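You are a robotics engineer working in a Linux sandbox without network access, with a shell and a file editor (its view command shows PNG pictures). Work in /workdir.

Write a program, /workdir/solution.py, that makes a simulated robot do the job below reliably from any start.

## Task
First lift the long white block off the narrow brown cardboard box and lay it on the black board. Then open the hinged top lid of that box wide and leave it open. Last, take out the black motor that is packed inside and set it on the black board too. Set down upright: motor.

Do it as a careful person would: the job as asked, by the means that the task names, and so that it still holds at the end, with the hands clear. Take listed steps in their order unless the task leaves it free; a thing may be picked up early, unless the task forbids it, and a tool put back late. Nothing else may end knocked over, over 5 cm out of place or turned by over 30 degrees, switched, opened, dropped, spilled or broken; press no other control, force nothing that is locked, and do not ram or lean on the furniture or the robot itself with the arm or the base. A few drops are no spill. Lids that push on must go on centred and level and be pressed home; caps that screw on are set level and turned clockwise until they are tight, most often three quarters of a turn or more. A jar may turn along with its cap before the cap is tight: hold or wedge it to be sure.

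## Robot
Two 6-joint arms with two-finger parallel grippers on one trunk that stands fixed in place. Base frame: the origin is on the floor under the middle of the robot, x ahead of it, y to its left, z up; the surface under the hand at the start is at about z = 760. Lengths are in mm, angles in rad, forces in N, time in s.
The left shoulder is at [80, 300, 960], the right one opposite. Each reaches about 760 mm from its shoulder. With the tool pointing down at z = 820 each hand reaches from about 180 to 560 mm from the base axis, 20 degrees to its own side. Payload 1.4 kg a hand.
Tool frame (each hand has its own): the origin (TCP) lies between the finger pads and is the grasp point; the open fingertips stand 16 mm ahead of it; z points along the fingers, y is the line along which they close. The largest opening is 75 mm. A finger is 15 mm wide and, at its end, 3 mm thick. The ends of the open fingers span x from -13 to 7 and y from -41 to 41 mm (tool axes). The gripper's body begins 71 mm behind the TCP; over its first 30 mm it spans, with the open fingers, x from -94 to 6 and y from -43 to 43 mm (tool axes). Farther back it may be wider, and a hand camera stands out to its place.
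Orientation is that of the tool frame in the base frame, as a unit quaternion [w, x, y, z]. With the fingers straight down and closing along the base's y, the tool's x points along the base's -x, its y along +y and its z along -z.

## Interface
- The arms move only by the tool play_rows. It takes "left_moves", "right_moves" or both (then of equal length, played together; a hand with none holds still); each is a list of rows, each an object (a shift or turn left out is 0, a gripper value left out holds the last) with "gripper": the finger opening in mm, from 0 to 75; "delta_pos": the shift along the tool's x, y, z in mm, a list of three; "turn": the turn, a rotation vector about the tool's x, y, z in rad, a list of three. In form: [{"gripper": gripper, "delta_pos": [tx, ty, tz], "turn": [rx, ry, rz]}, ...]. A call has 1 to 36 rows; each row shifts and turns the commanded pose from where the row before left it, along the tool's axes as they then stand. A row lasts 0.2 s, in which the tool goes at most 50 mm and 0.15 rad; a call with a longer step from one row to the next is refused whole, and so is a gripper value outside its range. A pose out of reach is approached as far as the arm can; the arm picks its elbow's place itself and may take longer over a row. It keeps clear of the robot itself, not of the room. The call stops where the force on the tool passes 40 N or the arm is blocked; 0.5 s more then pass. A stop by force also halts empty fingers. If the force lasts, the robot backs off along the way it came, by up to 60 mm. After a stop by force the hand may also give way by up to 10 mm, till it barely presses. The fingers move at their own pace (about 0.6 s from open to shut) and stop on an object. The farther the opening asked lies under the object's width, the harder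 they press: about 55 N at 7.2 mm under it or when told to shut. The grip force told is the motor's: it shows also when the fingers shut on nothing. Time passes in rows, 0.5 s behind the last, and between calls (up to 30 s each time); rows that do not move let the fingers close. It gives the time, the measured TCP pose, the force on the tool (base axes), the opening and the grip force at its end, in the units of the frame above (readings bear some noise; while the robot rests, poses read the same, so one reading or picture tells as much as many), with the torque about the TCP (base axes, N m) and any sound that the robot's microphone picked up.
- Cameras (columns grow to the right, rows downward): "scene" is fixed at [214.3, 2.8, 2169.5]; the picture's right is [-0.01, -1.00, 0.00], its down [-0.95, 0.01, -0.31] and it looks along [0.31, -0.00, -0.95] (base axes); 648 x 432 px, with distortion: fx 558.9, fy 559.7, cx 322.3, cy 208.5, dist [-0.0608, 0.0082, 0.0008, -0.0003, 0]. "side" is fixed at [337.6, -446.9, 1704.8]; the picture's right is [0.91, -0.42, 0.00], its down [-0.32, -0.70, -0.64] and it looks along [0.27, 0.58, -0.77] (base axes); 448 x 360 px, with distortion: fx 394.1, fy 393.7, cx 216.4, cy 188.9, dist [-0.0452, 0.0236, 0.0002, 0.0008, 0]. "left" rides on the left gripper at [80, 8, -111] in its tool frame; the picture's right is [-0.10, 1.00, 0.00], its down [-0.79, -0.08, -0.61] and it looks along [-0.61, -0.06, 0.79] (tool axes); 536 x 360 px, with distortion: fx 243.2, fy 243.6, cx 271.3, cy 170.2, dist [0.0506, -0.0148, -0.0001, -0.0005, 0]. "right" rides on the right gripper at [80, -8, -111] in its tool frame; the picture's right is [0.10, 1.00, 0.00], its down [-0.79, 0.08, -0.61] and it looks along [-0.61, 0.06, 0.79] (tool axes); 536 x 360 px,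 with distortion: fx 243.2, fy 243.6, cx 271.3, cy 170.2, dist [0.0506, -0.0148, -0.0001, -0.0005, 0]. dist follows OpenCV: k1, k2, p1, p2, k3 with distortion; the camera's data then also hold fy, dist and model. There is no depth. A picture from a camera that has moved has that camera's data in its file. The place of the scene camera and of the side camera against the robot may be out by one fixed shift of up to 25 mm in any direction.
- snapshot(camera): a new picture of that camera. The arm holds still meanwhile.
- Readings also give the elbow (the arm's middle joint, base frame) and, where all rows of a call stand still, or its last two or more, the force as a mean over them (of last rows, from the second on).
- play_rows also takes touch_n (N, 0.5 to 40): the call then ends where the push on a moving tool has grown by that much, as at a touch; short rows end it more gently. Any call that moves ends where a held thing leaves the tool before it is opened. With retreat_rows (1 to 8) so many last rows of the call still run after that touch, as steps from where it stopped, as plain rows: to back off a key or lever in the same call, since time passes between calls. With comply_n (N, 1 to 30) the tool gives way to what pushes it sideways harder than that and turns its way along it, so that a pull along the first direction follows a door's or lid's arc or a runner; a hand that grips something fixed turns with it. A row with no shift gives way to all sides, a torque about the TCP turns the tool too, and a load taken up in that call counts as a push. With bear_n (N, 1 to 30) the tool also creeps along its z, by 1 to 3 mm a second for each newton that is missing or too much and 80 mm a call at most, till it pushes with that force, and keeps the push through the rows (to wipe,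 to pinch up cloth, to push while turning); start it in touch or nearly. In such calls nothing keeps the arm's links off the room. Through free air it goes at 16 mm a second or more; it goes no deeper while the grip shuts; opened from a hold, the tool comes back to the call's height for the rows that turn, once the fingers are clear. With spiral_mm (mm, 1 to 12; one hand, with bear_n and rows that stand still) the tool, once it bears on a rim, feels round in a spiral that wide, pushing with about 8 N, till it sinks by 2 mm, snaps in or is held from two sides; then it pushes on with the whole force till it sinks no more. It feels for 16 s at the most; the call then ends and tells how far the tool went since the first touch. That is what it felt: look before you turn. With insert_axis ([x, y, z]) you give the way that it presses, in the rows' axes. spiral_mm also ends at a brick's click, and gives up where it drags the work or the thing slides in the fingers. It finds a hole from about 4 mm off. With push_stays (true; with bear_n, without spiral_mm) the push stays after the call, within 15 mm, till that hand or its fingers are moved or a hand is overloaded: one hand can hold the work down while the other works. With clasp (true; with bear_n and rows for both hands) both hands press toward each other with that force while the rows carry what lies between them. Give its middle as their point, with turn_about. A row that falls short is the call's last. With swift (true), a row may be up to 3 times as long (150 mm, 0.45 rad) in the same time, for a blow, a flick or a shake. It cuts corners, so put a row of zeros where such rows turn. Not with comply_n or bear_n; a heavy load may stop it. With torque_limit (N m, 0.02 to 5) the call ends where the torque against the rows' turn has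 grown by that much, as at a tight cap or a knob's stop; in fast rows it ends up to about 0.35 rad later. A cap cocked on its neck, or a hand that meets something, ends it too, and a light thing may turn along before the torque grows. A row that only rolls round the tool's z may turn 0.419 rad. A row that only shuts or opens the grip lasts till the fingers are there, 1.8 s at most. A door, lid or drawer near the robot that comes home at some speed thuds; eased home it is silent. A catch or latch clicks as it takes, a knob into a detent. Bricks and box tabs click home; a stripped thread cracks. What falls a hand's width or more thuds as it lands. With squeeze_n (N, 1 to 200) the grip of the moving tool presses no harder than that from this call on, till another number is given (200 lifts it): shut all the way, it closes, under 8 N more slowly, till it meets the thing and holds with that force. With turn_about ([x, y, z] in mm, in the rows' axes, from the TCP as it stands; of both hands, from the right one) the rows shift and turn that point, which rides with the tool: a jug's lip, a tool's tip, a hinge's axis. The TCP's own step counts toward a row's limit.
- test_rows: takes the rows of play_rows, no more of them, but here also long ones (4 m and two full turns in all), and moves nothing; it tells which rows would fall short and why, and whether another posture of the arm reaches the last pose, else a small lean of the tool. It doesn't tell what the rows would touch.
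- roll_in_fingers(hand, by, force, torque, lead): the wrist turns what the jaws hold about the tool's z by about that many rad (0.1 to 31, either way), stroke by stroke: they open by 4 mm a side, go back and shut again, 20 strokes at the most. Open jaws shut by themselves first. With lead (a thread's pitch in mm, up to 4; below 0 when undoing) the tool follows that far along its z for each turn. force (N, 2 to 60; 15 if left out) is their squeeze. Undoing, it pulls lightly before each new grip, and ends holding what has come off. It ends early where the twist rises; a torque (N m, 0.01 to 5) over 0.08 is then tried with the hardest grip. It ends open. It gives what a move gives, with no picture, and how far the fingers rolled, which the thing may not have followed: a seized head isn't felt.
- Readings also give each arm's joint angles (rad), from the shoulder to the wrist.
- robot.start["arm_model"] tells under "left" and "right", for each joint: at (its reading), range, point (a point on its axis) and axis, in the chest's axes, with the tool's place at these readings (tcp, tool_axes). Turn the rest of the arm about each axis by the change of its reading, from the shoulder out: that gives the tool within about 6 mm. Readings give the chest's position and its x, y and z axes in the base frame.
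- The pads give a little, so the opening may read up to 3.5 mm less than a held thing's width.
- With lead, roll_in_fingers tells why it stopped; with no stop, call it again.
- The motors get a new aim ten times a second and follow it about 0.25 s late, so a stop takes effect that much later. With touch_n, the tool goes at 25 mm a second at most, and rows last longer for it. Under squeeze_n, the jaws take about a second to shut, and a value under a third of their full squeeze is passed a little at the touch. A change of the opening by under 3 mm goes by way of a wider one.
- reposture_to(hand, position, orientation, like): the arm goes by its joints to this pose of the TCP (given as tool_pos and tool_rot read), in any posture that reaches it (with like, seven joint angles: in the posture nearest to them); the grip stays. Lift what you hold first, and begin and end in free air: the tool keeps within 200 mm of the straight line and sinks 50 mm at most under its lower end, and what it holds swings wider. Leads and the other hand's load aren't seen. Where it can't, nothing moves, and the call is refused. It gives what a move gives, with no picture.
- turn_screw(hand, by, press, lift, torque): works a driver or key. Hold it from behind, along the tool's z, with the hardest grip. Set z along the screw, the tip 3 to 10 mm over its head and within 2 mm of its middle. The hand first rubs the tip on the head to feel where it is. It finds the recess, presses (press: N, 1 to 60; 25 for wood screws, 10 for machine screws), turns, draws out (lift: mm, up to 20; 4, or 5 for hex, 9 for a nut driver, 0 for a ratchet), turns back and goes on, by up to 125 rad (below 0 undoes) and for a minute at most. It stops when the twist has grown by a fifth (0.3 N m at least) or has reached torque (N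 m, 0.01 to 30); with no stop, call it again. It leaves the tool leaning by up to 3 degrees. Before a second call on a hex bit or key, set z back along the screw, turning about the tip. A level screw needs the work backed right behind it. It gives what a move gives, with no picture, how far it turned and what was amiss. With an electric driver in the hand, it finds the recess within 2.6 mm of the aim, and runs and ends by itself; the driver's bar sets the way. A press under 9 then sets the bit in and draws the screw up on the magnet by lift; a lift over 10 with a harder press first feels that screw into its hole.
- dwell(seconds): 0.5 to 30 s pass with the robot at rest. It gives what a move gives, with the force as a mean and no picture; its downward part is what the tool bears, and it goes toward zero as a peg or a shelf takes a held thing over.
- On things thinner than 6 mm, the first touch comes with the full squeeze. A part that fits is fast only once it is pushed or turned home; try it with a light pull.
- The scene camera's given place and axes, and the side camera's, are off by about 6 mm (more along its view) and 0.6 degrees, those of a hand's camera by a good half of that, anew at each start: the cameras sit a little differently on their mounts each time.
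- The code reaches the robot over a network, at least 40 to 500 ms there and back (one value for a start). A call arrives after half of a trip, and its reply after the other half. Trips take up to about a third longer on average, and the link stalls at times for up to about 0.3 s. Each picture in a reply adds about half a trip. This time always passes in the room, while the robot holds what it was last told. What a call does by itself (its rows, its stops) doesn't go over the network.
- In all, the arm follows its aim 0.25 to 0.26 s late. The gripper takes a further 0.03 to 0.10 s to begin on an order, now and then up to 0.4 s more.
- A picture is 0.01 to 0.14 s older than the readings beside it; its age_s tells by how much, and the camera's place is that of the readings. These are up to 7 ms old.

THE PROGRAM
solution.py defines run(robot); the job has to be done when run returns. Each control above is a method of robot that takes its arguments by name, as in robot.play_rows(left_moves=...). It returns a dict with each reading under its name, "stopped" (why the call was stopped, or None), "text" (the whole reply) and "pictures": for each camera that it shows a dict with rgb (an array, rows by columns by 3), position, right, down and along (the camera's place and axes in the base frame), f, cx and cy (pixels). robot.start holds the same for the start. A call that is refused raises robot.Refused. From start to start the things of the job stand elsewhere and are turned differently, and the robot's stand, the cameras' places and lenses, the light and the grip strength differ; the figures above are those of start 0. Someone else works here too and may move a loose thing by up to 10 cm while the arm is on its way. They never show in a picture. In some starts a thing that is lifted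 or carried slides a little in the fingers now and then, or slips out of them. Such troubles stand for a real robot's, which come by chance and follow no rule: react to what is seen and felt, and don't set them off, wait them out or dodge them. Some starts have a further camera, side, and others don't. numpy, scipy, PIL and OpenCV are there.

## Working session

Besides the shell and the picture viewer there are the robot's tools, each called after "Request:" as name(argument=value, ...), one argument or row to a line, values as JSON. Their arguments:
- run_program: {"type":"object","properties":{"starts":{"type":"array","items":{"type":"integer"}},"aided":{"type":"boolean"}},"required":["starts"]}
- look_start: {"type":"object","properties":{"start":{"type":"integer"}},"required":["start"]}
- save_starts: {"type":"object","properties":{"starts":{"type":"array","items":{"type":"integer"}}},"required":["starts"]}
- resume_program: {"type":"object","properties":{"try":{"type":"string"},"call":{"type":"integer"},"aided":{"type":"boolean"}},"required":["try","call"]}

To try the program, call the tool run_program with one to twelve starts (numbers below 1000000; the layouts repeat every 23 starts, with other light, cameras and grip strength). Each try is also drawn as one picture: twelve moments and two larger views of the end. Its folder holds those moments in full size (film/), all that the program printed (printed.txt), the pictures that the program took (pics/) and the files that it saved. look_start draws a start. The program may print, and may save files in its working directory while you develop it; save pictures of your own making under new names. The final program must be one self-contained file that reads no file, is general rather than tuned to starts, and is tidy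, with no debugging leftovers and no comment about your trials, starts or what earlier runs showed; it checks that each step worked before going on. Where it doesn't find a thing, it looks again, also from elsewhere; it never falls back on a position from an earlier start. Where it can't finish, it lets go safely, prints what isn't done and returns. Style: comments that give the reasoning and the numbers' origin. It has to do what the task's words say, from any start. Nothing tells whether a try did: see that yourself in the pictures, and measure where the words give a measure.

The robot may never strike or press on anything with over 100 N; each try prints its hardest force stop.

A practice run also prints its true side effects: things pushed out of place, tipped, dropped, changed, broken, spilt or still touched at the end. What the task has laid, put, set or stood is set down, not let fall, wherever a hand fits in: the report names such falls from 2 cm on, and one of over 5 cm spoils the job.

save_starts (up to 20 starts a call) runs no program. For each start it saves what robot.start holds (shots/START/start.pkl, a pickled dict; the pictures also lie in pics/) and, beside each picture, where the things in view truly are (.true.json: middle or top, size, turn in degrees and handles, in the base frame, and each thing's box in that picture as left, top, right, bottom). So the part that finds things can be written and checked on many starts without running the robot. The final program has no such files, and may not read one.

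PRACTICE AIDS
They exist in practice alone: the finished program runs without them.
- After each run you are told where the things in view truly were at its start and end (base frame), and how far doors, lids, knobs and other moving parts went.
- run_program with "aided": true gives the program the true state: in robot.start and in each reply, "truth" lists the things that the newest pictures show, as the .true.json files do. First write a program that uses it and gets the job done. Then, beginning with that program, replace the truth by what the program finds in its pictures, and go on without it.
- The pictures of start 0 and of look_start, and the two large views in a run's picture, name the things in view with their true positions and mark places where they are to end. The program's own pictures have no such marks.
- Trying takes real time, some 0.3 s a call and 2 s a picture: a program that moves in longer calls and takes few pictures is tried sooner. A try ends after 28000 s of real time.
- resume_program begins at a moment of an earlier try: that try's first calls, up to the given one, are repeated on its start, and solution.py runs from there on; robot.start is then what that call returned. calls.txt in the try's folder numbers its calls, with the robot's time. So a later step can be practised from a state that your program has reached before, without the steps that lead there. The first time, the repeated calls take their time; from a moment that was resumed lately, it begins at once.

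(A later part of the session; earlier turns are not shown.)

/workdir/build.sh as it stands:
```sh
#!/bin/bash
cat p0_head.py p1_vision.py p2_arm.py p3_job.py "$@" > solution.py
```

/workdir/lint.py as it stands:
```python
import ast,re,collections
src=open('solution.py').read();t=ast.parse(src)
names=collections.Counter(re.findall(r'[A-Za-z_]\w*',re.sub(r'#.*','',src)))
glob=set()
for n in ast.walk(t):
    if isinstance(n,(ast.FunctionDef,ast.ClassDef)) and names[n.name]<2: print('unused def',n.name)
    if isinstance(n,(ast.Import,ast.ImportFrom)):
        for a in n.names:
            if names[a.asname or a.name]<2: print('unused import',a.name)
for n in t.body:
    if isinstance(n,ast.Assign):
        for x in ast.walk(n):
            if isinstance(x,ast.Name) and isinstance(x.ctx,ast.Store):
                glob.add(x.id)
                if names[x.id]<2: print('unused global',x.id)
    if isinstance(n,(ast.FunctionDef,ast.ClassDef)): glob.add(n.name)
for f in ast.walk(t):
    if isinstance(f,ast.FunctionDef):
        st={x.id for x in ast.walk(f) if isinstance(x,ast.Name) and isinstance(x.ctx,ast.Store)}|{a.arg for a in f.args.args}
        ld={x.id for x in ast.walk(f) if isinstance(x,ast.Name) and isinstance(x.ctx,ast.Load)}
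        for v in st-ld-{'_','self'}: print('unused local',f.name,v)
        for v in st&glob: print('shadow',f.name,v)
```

Request:
run_program(
  starts=[111,118,119,120,121,122,123,124,125,126],
)

```text
start 111: the program ran to its end; ended at 183 s after 138 calls; force stops 0; side effects: none; picture: runs/047_start111/film.png
truly, at the start (base frame, mm): white block middle [604.0, 214.0, 883.0]; black board middle [584.0, -26.0, 768.0], turned -92.0 degrees; cardboard box lid middle [588.0, 210.0, 874.0], turned to -0.0 degrees (shut 0.0, open 150.0); yellow sticky flag middle [524.0, -268.0, 760.0], turned 138.0 degrees; eraser middle [450.0, -470.0, 766.0], turned -110.0 degrees; small screwdriver middle [563.0, -344.0, 767.0], turned -53.0 degrees; cardboard box middle [591.0, 210.0, 816.0], turned 90.0 degrees; flat usb plug middle [466.0, 506.0, 764.0], turned -5.0 degrees; usb lead middle [616.0, 354.0, 764.0]; sticky note pad middle [610.0, -389.0, 769.0], turned -70.0 degrees; driver bit middle [629.0, -348.0, 763.0], turned -88.0 degrees; data plug middle [562.0, 506.0, 764.0], turned 30.0 degrees; yellow pencil middle [664.0, -376.0, 764.0], turned -92.0 degrees; yellow sticky flag middle [485.0, -2.0, 777.0], turned 85.0 degrees; marker pen middle [460.0, -600.0, 769.0], turned -78.0 degrees; yellow sticky flag middle [549.0, -19.0, 779.0], turned 178.0 degrees
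truly, at the end (base frame, mm): white block middle [586.0, 37.0, 785.0]; black board middle [584.0, -27.0, 768.0], turned -92.0 degrees; cardboard box lid middle [766.0, 211.0, 934.0], turned to 143.5 degrees (shut 0.0, open 150.0); long stepper motor middle [605.0, 94.0, 810.0], turned 88.0 degrees; eraser middle [450.0, -470.0, 766.0], turned -110.0 degrees; marker pen middle [460.0, -600.0, 769.0], turned -78.0 degrees; cardboard box middle [587.0, 212.0, 816.0], turned 90.0 degrees; flat usb plug middle [466.0, 506.0, 764.0], turned -5.0 degrees; usb lead middle [616.0, 354.0, 764.0]; data plug middle [562.0, 506.0, 764.0], turned 30.0 degrees; sponge middle [470.0, -770.0, 776.0]; yellow sticky flag middle [485.0, -2.0, 777.0], turned 85.0 degrees; sticky note pad middle [610.0, -389.0, 769.0], turned -70.0 degrees; small screwdriver middle [563.0, -344.0, 767.0], turned -53.0 degrees; yellow sticky flag middle [524.0, -268.0, 760.0], turned 138.0 degrees; aa battery middle [650.0, -598.0, 767.0], turned 0.0 degrees
truly, parts that move: cardboard box lid turns from 0 (shut) to 150 (open) degrees: -0 at the start, -0 to 143.5 on the way, 143.5 at the end; jog button slides from 0 (shut) to 3 (open) mm: -0 at the start, -0 to -0 on the way, -0 at the end; red stop knob slides from 0 (shut) to 7 (open) mm: 0 at the start, 0 to 0 on the way, 0 at the end; control box power switch turns from -9 (shut) to 9 (open) degrees: 9 at the start, 9 to 9 on the way, 9 at the end; self test button slides from 0 (shut) to 2 (open) mm: -0 at the start, -0 to -0 on the way, -0 at the end; home button slides from 0 (shut) to 2 (open) mm: -0 at the start, -0 to -0 on the way, -0 at the end; clear button slides from 0 (shut) to 2 (open) mm: -0 at the start, -0 to -0 on the way, -0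 at the end

start 118: the program ran to its end; ended at 196 s after 138 calls; force stops 0; side effects: none; picture: runs/047_start118/film.png
truly, at the start (base frame, mm): white block middle [579.0, 170.0, 883.0]; black board middle [492.0, -97.0, 768.0], turned -3.0 degrees; cardboard box lid middle [588.0, 160.0, 874.0], turned to -0.0 degrees (shut 0.0, open 150.0); yellow sticky flag middle [465.0, -195.0, 777.0], turned 174.0 degrees; yellow sticky flag middle [524.0, -318.0, 760.0], turned 138.0 degrees; flat usb plug middle [466.0, 456.0, 764.0], turned -5.0 degrees; yellow sticky flag middle [483.0, -131.0, 779.0], turned -93.0 degrees; small screwdriver middle [563.0, -394.0, 767.0], turned -53.0 degrees; eraser middle [450.0, -520.0, 766.0], turned -110.0 degrees; usb lead middle [616.0, 304.0, 764.0]; cardboard box middle [591.0, 160.0, 816.0], turned 90.0 degrees; data plug middle [562.0, 456.0, 764.0], turned 30.0 degrees; driver bit middle [629.0, -398.0, 763.0], turned -88.0 degrees; sticky note pad middle [610.0, -439.0, 769.0], turned -70.0 degrees; yellow pencil middle [664.0, -426.0, 764.0], turned -92.0 degrees; data lead middle [717.0, 243.0, 766.0]
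truly, at the end (base frame, mm): white block middle [412.0, -27.0, 785.0]; black board middle [492.0, -97.0, 768.0], turned -3.0 degrees; cardboard box lid middle [765.0, 159.0, 938.0], turned to 141.2 degrees (shut 0.0, open 150.0); long stepper motor middle [540.0, -12.0, 810.0], turned 89.0 degrees; eraser middle [450.0, -520.0, 766.0], turned -110.0 degrees; flat usb plug middle [466.0, 456.0, 764.0], turned -5.0 degrees; marker pen middle [460.0, -650.0, 769.0], turned -78.0 degrees; cardboard box middle [588.0, 161.0, 816.0], turned 90.0 degrees; data plug middle [562.0, 456.0, 764.0], turned 30.0 degrees; usb lead middle [616.0, 304.0, 764.0]; yellow sticky flag middle [524.0, -318.0, 760.0], turned 138.0 degrees; sticky note pad middle [610.0, -439.0, 769.0], turned -70.0 degrees; small screwdriver middle [563.0, -394.0, 767.0], turned -53.0 degrees; driver bit middle [629.0, -398.0, 763.0], turned -88.0 degrees; sponge middle [470.0, -820.0, 776.0]; yellow jar lid middle [711.0, -494.0, 844.0], turned -90.0 degrees
truly, parts that move: cardboard box lid turns from 0 (shut) to 150 (open) degrees: -0 at the start, -0 to 141.2 on the way, 141.2 at the end; jog button slides from 0 (shut) to 3 (open) mm: -0 at the start, -0 to -0 on the way, -0 at the end; red stop knob slides from 0 (shut) to 7 (open) mm: 0 at the start, 0 to 0 on the way, 0 at the end; control box power switch turns from -9 (shut) to 9 (open) degrees: 9 at the start, 9 to 9 on the way, 9 at the end; self test button slides from 0 (shut) to 2 (open) mm: -0 at the start, -0 to -0 on the way, -0 at the end; home button slides from 0 (shut) to 2 (open) mm: -0 at the start, -0 to -0 on the way, -0 at the end; clear button slides from 0 (shut) to 2 (open) mm: -0 at the start, -0 to -0 on the way,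 -0 at the end

start 119: the program ran to its end; ended at 181 s after 142 calls; force stops 0; side effects: none; picture: runs/047_start119/film.png
truly, at the start (base frame, mm): white block middle [586.0, 191.0, 883.0]; black board middle [503.0, -85.0, 769.0], turned -17.0 degrees; cardboard box lid middle [588.0, 210.0, 874.0], turned to -0.0 degrees (shut 0.0, open 150.0); yellow sticky flag middle [453.0, -174.0, 777.0], turned 160.0 degrees; yellow sticky flag middle [524.0, -268.0, 760.0], turned 138.0 degrees; eraser middle [450.0, -470.0, 766.0], turned -110.0 degrees; small screwdriver middle [563.0, -344.0, 767.0], turned -53.0 degrees; yellow sticky flag middle [487.0, -115.0, 779.0], turned -107.0 degrees; cardboard box middle [591.0, 210.0, 816.0], turned 90.0 degrees; flat usb plug middle [466.0, 506.0, 764.0], turned -5.0 degrees; usb lead middle [616.0, 354.0, 764.0]; sticky note pad middle [610.0, -389.0, 769.0], turned -70.0 degrees; driver bit middle [629.0, -348.0, 763.0], turned -88.0 degrees; data plug middle [562.0, 506.0, 764.0], turned 30.0 degrees; yellow pencil middle [664.0, -376.0, 764.0], turned -92.0 degrees; marker pen middle [460.0, -600.0, 769.0], turned -78.0 degrees
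truly, at the end (base frame, mm): white block middle [427.0, -51.0, 785.0]; black board middle [503.0, -85.0, 769.0], turned -17.0 degrees; cardboard box lid middle [768.0, 209.0, 937.0], turned to 141.9 degrees (shut 0.0, open 150.0); long stepper motor middle [418.0, 30.0, 811.0], turned 90.0 degrees; eraser middle [450.0, -470.0, 766.0], turned -110.0 degrees; marker pen middle [460.0, -600.0, 769.0], turned -78.0 degrees; cardboard box middle [590.0, 210.0, 816.0], turned 90.0 degrees; flat usb plug middle [466.0, 506.0, 764.0], turned -5.0 degrees; usb lead middle [616.0, 354.0, 764.0]; data plug middle [562.0, 506.0, 764.0], turned 30.0 degrees; sponge middle [470.0, -770.0, 776.0]; sticky note pad middle [610.0, -389.0, 769.0], turned -70.0 degrees; small screwdriver middle [563.0, -344.0, 767.0], turned -53.0 degrees; yellow sticky flag middle [524.0, -268.0, 760.0], turned 138.0 degrees; aa battery middle [650.0, -598.0, 767.0], turned 0.0 degrees; driver bit middle [629.0, -348.0, 763.0], turned -88.0 degrees
truly, parts that move: cardboard box lid turns from 0 (shut) to 150 (open) degrees: -0 at the start, -0 to 141.9 on the way, 141.9 at the end; jog button slides from 0 (shut) to 3 (open) mm: -0 at the start, -0 to -0 on the way, -0 at the end; red stop knob slides from 0 (shut) to 7 (open) mm: 0 at the start, 0 to 0 on the way, 0 at the end; self test button slides from 0 (shut) to 2 (open) mm: -0 at the start, -0 to -0 on the way, -0 at the end; home button slides from 0 (shut) to 2 (open) mm: -0 at the start, -0 to -0 on the way, -0 at the end; clear button slides from 0 (shut) to 2 (open) mm: -0 at the start, -0 to -0 on the way, -0 at the end; control box power switch turns from -9 (shut) to 9 (open) degrees: 9 at the start, 9 to 9 on the way, 9 at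 the end

start 120: the program ran to its end; ended at 205 s after 127 calls; force stops 0; side effects: none; picture: runs/047_start120/film.png
truly, at the start (base frame, mm): white block middle [582.0, 208.0, 883.0]; black board middle [584.0, -26.0, 768.0], turned -92.0 degrees; cardboard box lid middle [588.0, 210.0, 874.0], turned to -0.0 degrees (shut 0.0, open 150.0); yellow sticky flag middle [524.0, -268.0, 760.0], turned 138.0 degrees; eraser middle [450.0, -470.0, 766.0], turned -110.0 degrees; small screwdriver middle [563.0, -344.0, 767.0], turned -53.0 degrees; cardboard box middle [591.0, 210.0, 816.0], turned 90.0 degrees; flat usb plug middle [466.0, 506.0, 764.0], turned -5.0 degrees; usb lead middle [616.0, 354.0, 764.0]; sticky note pad middle [610.0, -389.0, 769.0], turned -70.0 degrees; driver bit middle [629.0, -348.0, 763.0], turned -88.0 degrees; data plug middle [562.0, 506.0, 764.0], turned 30.0 degrees; yellow pencil middle [664.0, -376.0, 764.0], turned -92.0 degrees; yellow sticky flag middle [485.0, -2.0, 777.0], turned 85.0 degrees; marker pen middle [460.0, -600.0, 769.0], turned -78.0 degrees; yellow sticky flag middle [549.0, -19.0, 779.0], turned 178.0 degrees
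truly, at the end (base frame, mm): white block middle [569.0, 23.0, 785.0]; black board middle [584.0, -27.0, 768.0], turned -92.0 degrees; cardboard box lid middle [760.0, 216.0, 936.0], turned to 142.8 degrees (shut 0.0, open 150.0); long stepper motor middle [560.0, 93.0, 810.0], turned 90.0 degrees; eraser middle [450.0, -470.0, 766.0], turned -110.0 degrees; marker pen middle [460.0, -600.0, 769.0], turned -78.0 degrees; cardboard box middle [582.0, 213.0, 816.0], turned 91.0 degrees; flat usb plug middle [466.0, 506.0, 764.0], turned -5.0 degrees; usb lead middle [616.0, 354.0, 764.0]; data plug middle [562.0, 506.0, 764.0], turned 30.0 degrees; sponge middle [470.0, -770.0, 776.0]; sticky note pad middle [610.0, -389.0, 769.0], turned -70.0 degrees; yellow sticky flag middle [485.0, -2.0, 777.0], turned 85.0 degrees; small screwdriver middle [563.0, -344.0, 767.0], turned -53.0 degrees; yellow sticky flag middle [524.0, -268.0, 760.0], turned 138.0 degrees; aa battery middle [650.0, -598.0, 767.0], turned 0.0 degrees
truly, parts that move: cardboard box lid turns from 0 (shut) to 150 (open) degrees: -0 at the start, -0 to 142.8 on the way, 142.8 at the end; jog button slides from 0 (shut) to 3 (open) mm: -0 at the start, -0 to -0 on the way, -0 at the end; red stop knob slides from 0 (shut) to 7 (open) mm: 0 at the start, 0 to 0 on the way, 0 at the end; self test button slides from 0 (shut) to 2 (open) mm: -0 at the start, -0 to -0 on the way, -0 at the end; home button slides from 0 (shut) to 2 (open) mm: -0 at the start, -0 to -0 on the way, -0 at the end; clear button slides from 0 (shut) to 2 (open) mm: -0 at the start, -0 to -0 on the way, -0 at the end; control box power switch turns from -9 (shut) to 9 (open) degrees: 9 at the start, 9 to 9 on the way, 9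 at the end

start 121: the program ran to its end; ended at 176 s after 126 calls; force stops 0; side effects: none; picture: runs/047_start121/film.png
truly, at the start (base frame, mm): white block middle [603.0, 141.0, 883.0]; black board middle [506.0, -157.0, 769.0], turned 7.0 degrees; cardboard box lid middle [588.0, 160.0, 874.0], turned to -0.0 degrees (shut 0.0, open 150.0); yellow sticky flag middle [498.0, -258.0, 777.0], turned -175.0 degrees; yellow sticky flag middle [524.0, -318.0, 760.0], turned 138.0 degrees; yellow sticky flag middle [506.0, -192.0, 779.0], turned -82.0 degrees; flat usb plug middle [466.0, 456.0, 764.0], turned -5.0 degrees; small screwdriver middle [563.0, -394.0, 767.0], turned -53.0 degrees; usb lead middle [616.0, 304.0, 764.0]; cardboard box middle [591.0, 160.0, 816.0], turned 90.0 degrees; eraser middle [450.0, -520.0, 766.0], turned -110.0 degrees; data plug middle [562.0, 456.0, 764.0], turned 30.0 degrees; driver bit middle [629.0, -398.0, 763.0], turned -88.0 degrees; sticky note pad middle [610.0, -439.0, 769.0], turned -70.0 degrees; yellow pencil middle [664.0, -426.0, 764.0], turned -92.0 degrees; data lead middle [717.0, 243.0, 766.0]
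truly, at the end (base frame, mm): white block middle [409.0, -144.0, 785.0]; black board middle [506.0, -157.0, 769.0], turned 7.0 degrees; cardboard box lid middle [769.0, 159.0, 936.0], turned to 142.5 degrees (shut 0.0, open 150.0); long stepper motor middle [465.0, -76.0, 811.0], turned 90.0 degrees; eraser middle [450.0, -520.0, 766.0], turned -110.0 degrees; flat usb plug middle [466.0, 456.0, 764.0], turned -5.0 degrees; marker pen middle [460.0, -650.0, 769.0], turned -78.0 degrees; cardboard box middle [591.0, 160.0, 816.0], turned 89.0 degrees; data plug middle [562.0, 456.0, 764.0], turned 30.0 degrees; usb lead middle [616.0, 304.0, 764.0]; yellow sticky flag middle [524.0, -318.0, 760.0], turned 138.0 degrees; sticky note pad middle [610.0, -439.0, 769.0], turned -70.0 degrees; small screwdriver middle [563.0, -394.0, 767.0], turned -53.0 degrees; yellow sticky flag middle [498.0, -258.0, 777.0], turned -175.0 degrees; driver bit middle [629.0, -398.0, 763.0], turned -88.0 degrees; sponge middle [470.0, -820.0, 776.0]
truly, parts that move: cardboard box lid turns from 0 (shut) to 150 (open) degrees: -0 at the start, -0 to 142.5 on the way, 142.5 at the end; jog button slides from 0 (shut) to 3 (open) mm: -0 at the start, -0 to -0 on the way, -0 at the end; red stop knob slides from 0 (shut) to 7 (open) mm: 0 at the start, 0 to 0 on the way, 0 at the end; control box power switch turns from -9 (shut) to 9 (open) degrees: 9 at the start, 9 to 9 on the way, 9 at the end; self test button slides from 0 (shut) to 2 (open) mm: -0 at the start, -0 to -0 on the way, -0 at the end; home button slides from 0 (shut) to 2 (open) mm: -0 at the start, -0 to -0 on the way, -0 at the end; clear button slides from 0 (shut) to 2 (open) mm: -0 at the start, -0 to -0 on the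 way, -0 at the end

start 122: the program ran to its end; ended at 158 s after 136 calls; force stops 0; side effects: none; picture: runs/047_start122/film.png
truly, at the start (base frame, mm): white block middle [606.0, 141.0, 883.0]; black board middle [545.0, -146.0, 769.0], turned 91.0 degrees; cardboard box lid middle [588.0, 160.0, 874.0], turned to -0.0 degrees (shut 0.0, open 150.0); yellow sticky flag middle [524.0, -318.0, 760.0], turned 138.0 degrees; flat usb plug middle [466.0, 456.0, 764.0], turned -5.0 degrees; small screwdriver middle [563.0, -394.0, 767.0], turned -53.0 degrees; usb lead middle [616.0, 304.0, 764.0]; cardboard box middle [591.0, 160.0, 816.0], turned 90.0 degrees; data plug middle [562.0, 456.0, 764.0], turned 30.0 degrees; eraser middle [450.0, -520.0, 766.0], turned -110.0 degrees; yellow sticky flag middle [580.0, -151.0, 779.0], turned 1.0 degrees; driver bit middle [629.0, -398.0, 763.0], turned -88.0 degrees; sticky note pad middle [610.0, -439.0, 769.0], turned -70.0 degrees; yellow sticky flag middle [645.0, -165.0, 777.0], turned -92.0 degrees; yellow pencil middle [664.0, -426.0, 764.0], turned -92.0 degrees; data lead middle [717.0, 243.0, 766.0]
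truly, at the end (base frame, mm): white block middle [491.0, -105.0, 785.0]; black board middle [545.0, -146.0, 769.0], turned 91.0 degrees; cardboard box lid middle [769.0, 160.0, 936.0], turned to 142.7 degrees (shut 0.0, open 150.0); long stepper motor middle [539.0, -13.0, 811.0], turned 89.0 degrees; eraser middle [450.0, -520.0, 766.0], turned -110.0 degrees; flat usb plug middle [466.0, 456.0, 764.0], turned -5.0 degrees; marker pen middle [460.0, -650.0, 769.0], turned -78.0 degrees; cardboard box middle [591.0, 160.0, 816.0], turned 90.0 degrees; data plug middle [562.0, 456.0, 764.0], turned 30.0 degrees; usb lead middle [616.0, 304.0, 764.0]; sticky note pad middle [610.0, -439.0, 769.0], turned -70.0 degrees; small screwdriver middle [563.0, -394.0, 767.0], turned -53.0 degrees; driver bit middle [629.0, -398.0, 763.0], turned -88.0 degrees; sponge middle [470.0, -820.0, 776.0]; data lead middle [717.0, 243.0, 766.0]; jog button middle [630.0, 570.0, 803.0], slid to -0.0 (shut 0.0, open 3.0)
truly, parts that move: cardboard box lid turns from 0 (shut) to 150 (open) degrees: -0 at the start, -0 to 142.7 on the way, 142.7 at the end; jog button slides from 0 (shut) to 3 (open) mm: -0 at the start, -0 to -0 on the way, -0 at the end; red stop knob slides from 0 (shut) to 7 (open) mm: 0 at the start, 0 to 0 on the way, 0 at the end; control box power switch turns from -9 (shut) to 9 (open) degrees: 9 at the start, 9 to 9 on the way, 9 at the end; self test button slides from 0 (shut) to 2 (open) mm: -0 at the start, -0 to -0 on the way, -0 at the end; home button slides from 0 (shut) to 2 (open) mm: -0 at the start, -0 to -0 on the way, -0 at the end; clear button slides from 0 (shut) to 2 (open) mm: -0 at the start, -0 to -0 on the way, -0 at the end

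start 123: the program ran to its end; ended at 163 s after 138 calls; force stops 0; side effects: none; picture: runs/047_start123/film.png
truly, at the start (base frame, mm): white block middle [634.0, 151.0, 883.0]; black board middle [532.0, -131.0, 769.0], turned 81.0 degrees; cardboard box lid middle [588.0, 160.0, 874.0], turned to -0.0 degrees (shut 0.0, open 150.0); yellow sticky flag middle [524.0, -318.0, 760.0], turned 138.0 degrees; flat usb plug middle [466.0, 456.0, 764.0], turned -5.0 degrees; small screwdriver middle [563.0, -394.0, 767.0], turned -53.0 degrees; usb lead middle [616.0, 304.0, 764.0]; cardboard box middle [591.0, 160.0, 816.0], turned 90.0 degrees; eraser middle [450.0, -520.0, 766.0], turned -110.0 degrees; data plug middle [562.0, 456.0, 764.0], turned 30.0 degrees; yellow sticky flag middle [564.0, -143.0, 779.0], turned -9.0 degrees; driver bit middle [629.0, -398.0, 763.0], turned -88.0 degrees; sticky note pad middle [610.0, -439.0, 769.0], turned -70.0 degrees; yellow sticky flag middle [627.0, -167.0, 777.0], turned -102.0 degrees; yellow pencil middle [664.0, -426.0, 764.0], turned -92.0 degrees; data lead middle [717.0, 243.0, 766.0]
truly, at the end (base frame, mm): white block middle [476.0, -181.0, 785.0]; black board middle [532.0, -131.0, 769.0], turned 81.0 degrees; cardboard box lid middle [766.0, 160.0, 936.0], turned to 142.6 degrees (shut 0.0, open 150.0); long stepper motor middle [540.0, -9.0, 811.0], turned 91.0 degrees; eraser middle [450.0, -520.0, 766.0], turned -110.0 degrees; marker pen middle [460.0, -650.0, 769.0], turned -78.0 degrees; cardboard box middle [588.0, 159.0, 816.0], turned 90.0 degrees; data plug middle [562.0, 456.0, 764.0], turned 30.0 degrees; usb lead middle [616.0, 304.0, 764.0]; yellow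 sticky flag middle [524.0, -318.0, 760.0], turned 138.0 degrees; small screwdriver middle [563.0, -394.0, 767.0], turned -53.0 degrees; sticky note pad middle [610.0, -439.0, 769.0], turned -70.0 degrees; driver bit middle [629.0, -398.0, 763.0], turned -88.0 degrees; sponge middle [470.0, -820.0, 776.0]; yellow jar lid middle [711.0, -494.0, 844.0], turned -90.0 degrees; data lead middle [717.0, 243.0, 766.0]
truly, parts that move: cardboard box lid turns from 0 (shut) to 150 (open) degrees: -0 at the start, -0 to 142.6 on the way, 142.6 at the end; jog button slides from 0 (shut) to 3 (open) mm: -0 at the start, -0 to -0 on the way, -0 at the end; red stop knob slides from 0 (shut) to 7 (open) mm: 0 at the start, 0 to 0 on the way, 0 at the end; control box power switch turns from -9 (shut) to 9 (open) degrees: 9 at the start, 9 to 9 on the way, 9 at the end; self test button slides from 0 (shut) to 2 (open) mm: -0 at the start, -0 to -0 on the way, -0 at the end; home button slides from 0 (shut) to 2 (open) mm: -0 at the start, -0 to -0 on the way, -0 at the end; clear button slides from 0 (shut) to 2 (open) mm: -0 at the start, -0 to -0 on the way, -0 at the end

start 124: the program ran to its end; ended at 228 s after 147 calls; force stops 0; side effects: none; picture: runs/047_start124/film.png
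truly, at the start (base frame, mm): white block middle [568.0, 152.0, 883.0]; black board middle [584.0, -76.0, 768.0], turned -92.0 degrees; cardboard box lid middle [588.0, 160.0, 874.0], turned to -0.0 degrees (shut 0.0, open 150.0); yellow sticky flag middle [524.0, -318.0, 760.0], turned 138.0 degrees; flat usb plug middle [466.0, 456.0, 764.0], turned -5.0 degrees; small screwdriver middle [563.0, -394.0, 767.0], turned -53.0 degrees; usb lead middle [616.0, 304.0, 764.0]; cardboard box middle [591.0, 160.0, 816.0], turned 90.0 degrees; eraser middle [450.0, -520.0, 766.0], turned -110.0 degrees; data plug middle [562.0, 456.0, 764.0], turned 30.0 degrees; driver bit middle [629.0, -398.0, 763.0], turned -88.0 degrees; sticky note pad middle [610.0, -439.0, 769.0], turned -70.0 degrees; yellow sticky flag middle [485.0, -52.0, 777.0], turned 85.0 degrees; yellow sticky flag middle [549.0, -69.0, 779.0], turned 178.0 degrees; yellow pencil middle [664.0, -426.0, 764.0], turned -92.0 degrees; data lead middle [717.0, 243.0, 766.0]
truly, at the end (base frame, mm): white block middle [519.0, -20.0, 785.0]; black board middle [584.0, -77.0, 768.0], turned -92.0 degrees; cardboard box lid middle [762.0, 159.0, 929.0], turned to 147.6 degrees (shut 0.0, open 150.0); long stepper motor middle [587.0, 50.0, 810.0], turned 85.0 degrees; eraser middle [450.0, -520.0, 766.0], turned -110.0 degrees; flat usb plug middle [466.0, 456.0, 764.0], turned -5.0 degrees; marker pen middle [460.0, -650.0, 769.0], turned -78.0 degrees; cardboard box middle [578.0, 166.0, 816.0], turned 88.0 degrees; data plug middle [562.0, 456.0, 764.0], turned 30.0 degrees; usb lead middle [616.0, 304.0, 764.0]; yellow sticky flag middle [524.0, -318.0, 760.0], turned 138.0 degrees; small screwdriver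 middle [563.0, -394.0, 767.0], turned -53.0 degrees; sticky note pad middle [610.0, -439.0, 769.0], turned -70.0 degrees; driver bit middle [629.0, -398.0, 763.0], turned -88.0 degrees; sponge middle [470.0, -820.0, 776.0]; yellow jar lid middle [711.0, -494.0, 844.0], turned -90.0 degrees
truly, parts that move: cardboard box lid turns from 0 (shut) to 150 (open) degrees: -0 at the start, -0 to 147.6 on the way, 147.6 at the end; jog button slides from 0 (shut) to 3 (open) mm: -0 at the start, -0 to -0 on the way, -0 at the end; red stop knob slides from 0 (shut) to 7 (open) mm: 0 at the start, 0 to 0 on the way, 0 at the end; control box power switch turns from -9 (shut) to 9 (open) degrees: 9 at the start, 9 to 9 on the way, 9 at the end; self test button slides from 0 (shut) to 2 (open) mm: -0 at the start, -0 to -0 on the way, -0 at the end; home button slides from 0 (shut) to 2 (open) mm: -0 at the start, -0 to -0 on the way, -0 at the end; clear button slides from 0 (shut) to 2 (open) mm: -0 at the start, -0 to -0 on the way, -0 at the end

start 125: the program ran to its end; ended at 232 s after 156 calls; force stops 0; side effects: none; picture: runs/047_start125/film.png
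truly, at the start (base frame, mm): white block middle [635.0, 158.0, 883.0]; black board middle [529.0, -151.0, 769.0], turned 176.0 degrees; cardboard box lid middle [588.0, 160.0, 874.0], turned to -0.0 degrees (shut 0.0, open 150.0); yellow sticky flag middle [524.0, -318.0, 760.0], turned 138.0 degrees; flat usb plug middle [466.0, 456.0, 764.0], turned -5.0 degrees; small screwdriver middle [563.0, -394.0, 767.0], turned -53.0 degrees; usb lead middle [616.0, 304.0, 764.0]; cardboard box middle [591.0, 160.0, 816.0], turned 90.0 degrees; eraser middle [450.0, -520.0, 766.0], turned -110.0 degrees; data plug middle [562.0, 456.0, 764.0], turned 30.0 degrees; yellow sticky flag middle [539.0, -117.0, 779.0], turned 86.0 degrees; driver bit middle [629.0, -398.0, 763.0], turned -88.0 degrees; sticky note pad middle [610.0, -439.0, 769.0], turned -70.0 degrees; yellow pencil middle [664.0, -426.0, 764.0], turned -92.0 degrees; yellow sticky flag middle [557.0, -53.0, 777.0], turned -7.0 degrees; data lead middle [717.0, 243.0, 766.0]
truly, at the end (base frame, mm): white block middle [433.0, -147.0, 785.0]; black board middle [529.0, -151.0, 769.0], turned 176.0 degrees; cardboard box lid middle [762.0, 163.0, 937.0], turned to 141.9 degrees (shut 0.0, open 150.0); long stepper motor middle [467.0, -59.0, 811.0], turned 90.0 degrees; eraser middle [450.0, -520.0, 766.0], turned -110.0 degrees; flat usb plug middle [466.0, 456.0, 764.0], turned -5.0 degrees; marker pen middle [460.0, -650.0, 769.0], turned -78.0 degrees; cardboard box middle [585.0, 161.0, 816.0], turned 91.0 degrees; usb lead middle [616.0, 304.0, 764.0]; data plug middle [562.0, 456.0, 764.0], turned 30.0 degrees; yellow sticky flag middle [524.0, -318.0, 760.0], turned 138.0 degrees; sticky note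 pad middle [610.0, -439.0, 769.0], turned -70.0 degrees; small screwdriver middle [563.0, -394.0, 767.0], turned -53.0 degrees; driver bit middle [629.0, -398.0, 763.0], turned -88.0 degrees; yellow jar lid middle [711.0, -494.0, 844.0], turned -90.0 degrees; sponge middle [470.0, -820.0, 776.0]
truly, parts that move: cardboard box lid turns from 0 (shut) to 150 (open) degrees: -0 at the start, -0 to 141.9 on the way, 141.9 at the end; jog button slides from 0 (shut) to 3 (open) mm: -0 at the start, -0 to -0 on the way, -0 at the end; red stop knob slides from 0 (shut) to 7 (open) mm: 0 at the start, 0 to 0 on the way, 0 at the end; control box power switch turns from -9 (shut) to 9 (open) degrees: 9 at the start, 9 to 9 on the way, 9 at the end; self test button slides from 0 (shut) to 2 (open) mm: -0 at the start, -0 to -0 on the way, -0 at the end; home button slides from 0 (shut) to 2 (open) mm: -0 at the start, -0 to -0 on the way, -0 at the end; clear button slides from 0 (shut) to 2 (open) mm: -0 at the start, -0 to -0 on the way, -0 at the end

start 126: the program ran to its end; ended at 213 s after 140 calls; force stops 0; side effects: none; picture: runs/047_start126/film.png
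truly, at the start (base frame, mm): white block middle [558.0, 172.0, 883.0]; black board middle [584.0, -76.0, 768.0], turned -92.0 degrees; cardboard box lid middle [588.0, 160.0, 874.0], turned to -0.0 degrees (shut 0.0, open 150.0); yellow sticky flag middle [524.0, -318.0, 760.0], turned 138.0 degrees; flat usb plug middle [466.0, 456.0, 764.0], turned -5.0 degrees; small screwdriver middle [563.0, -394.0, 767.0], turned -53.0 degrees; usb lead middle [616.0, 304.0, 764.0]; cardboard box middle [591.0, 160.0, 816.0], turned 90.0 degrees; data plug middle [562.0, 456.0, 764.0], turned 30.0 degrees; eraser middle [450.0, -520.0, 766.0], turned -110.0 degrees; driver bit middle [629.0, -398.0, 763.0], turned -88.0 degrees; sticky note pad middle [610.0, -439.0, 769.0], turned -70.0 degrees; yellow sticky flag middle [485.0, -52.0, 777.0], turned 85.0 degrees; yellow sticky flag middle [549.0, -69.0, 779.0], turned 178.0 degrees; yellow pencil middle [664.0, -426.0, 764.0], turned -92.0 degrees; data lead middle [717.0, 243.0, 766.0]
truly, at the end (base frame, mm): white block middle [567.0, -30.0, 785.0]; black board middle [584.0, -77.0, 768.0], turned -92.0 degrees; cardboard box lid middle [770.0, 161.0, 934.0], turned to 143.7 degrees (shut 0.0, open 150.0); long stepper motor middle [587.0, 41.0, 810.0], turned 91.0 degrees; eraser middle [450.0, -520.0, 766.0], turned -110.0 degrees; flat usb plug middle [466.0, 456.0, 764.0], turned -5.0 degrees; marker pen middle [460.0, -650.0, 769.0], turned -78.0 degrees; cardboard box middle [591.0, 160.0, 816.0], turned 90.0 degrees; data plug middle [562.0, 456.0, 764.0], turned 30.0 degrees; usb lead middle [616.0, 304.0, 764.0]; yellow sticky flag middle [524.0, -318.0, 760.0], turned 138.0 degrees; sticky note pad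 middle [610.0, -439.0, 769.0], turned -70.0 degrees; small screwdriver middle [563.0, -394.0, 767.0], turned -53.0 degrees; driver bit middle [629.0, -398.0, 763.0], turned -88.0 degrees; sponge middle [470.0, -820.0, 776.0]; yellow jar lid middle [711.0, -494.0, 844.0], turned -90.0 degrees
truly, parts that move: cardboard box lid turns from 0 (shut) to 150 (open) degrees: -0 at the start, -0 to 143.7 on the way, 143.7 at the end; jog button slides from 0 (shut) to 3 (open) mm: -0 at the start, -0 to -0 on the way, -0 at the end; red stop knob slides from 0 (shut) to 7 (open) mm: 0 at the start, 0 to 0 on the way, 0 at the end; self test button slides from 0 (shut) to 2 (open) mm: -0 at the start, -0 to -0 on the way, -0 at the end; control box power switch turns from -9 (shut) to 9 (open) degrees: 9 at the start, 9 to 9 on the way, 9 at the end; home button slides from 0 (shut) to 2 (open) mm: -0 at the start, -0 to -0 on the way, -0 at the end; clear button slides from 0 (shut) to 2 (open) mm: -0 at the start, -0 to -0 on the way, -0 at the end
```

```bash
cd /workdir && ./build.sh && wc -l solution.py && python3 lint.py; grep -n "dbg\|truth\|open(" solution.py | head; python3 -c "import ast;ast.parse(open('solution.py').read());print('ok')"
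```

```text
1450 solution.py
unused def run
shadow top_edges x
shadow sleeve_edges edge
shadow sleeve_edges x
shadow end_edges x
shadow cap_edges edge
shadow face_edges x
shadow hand_points x
shadow pixel x
shadow bearing x
shadow draw_out x
ok
```

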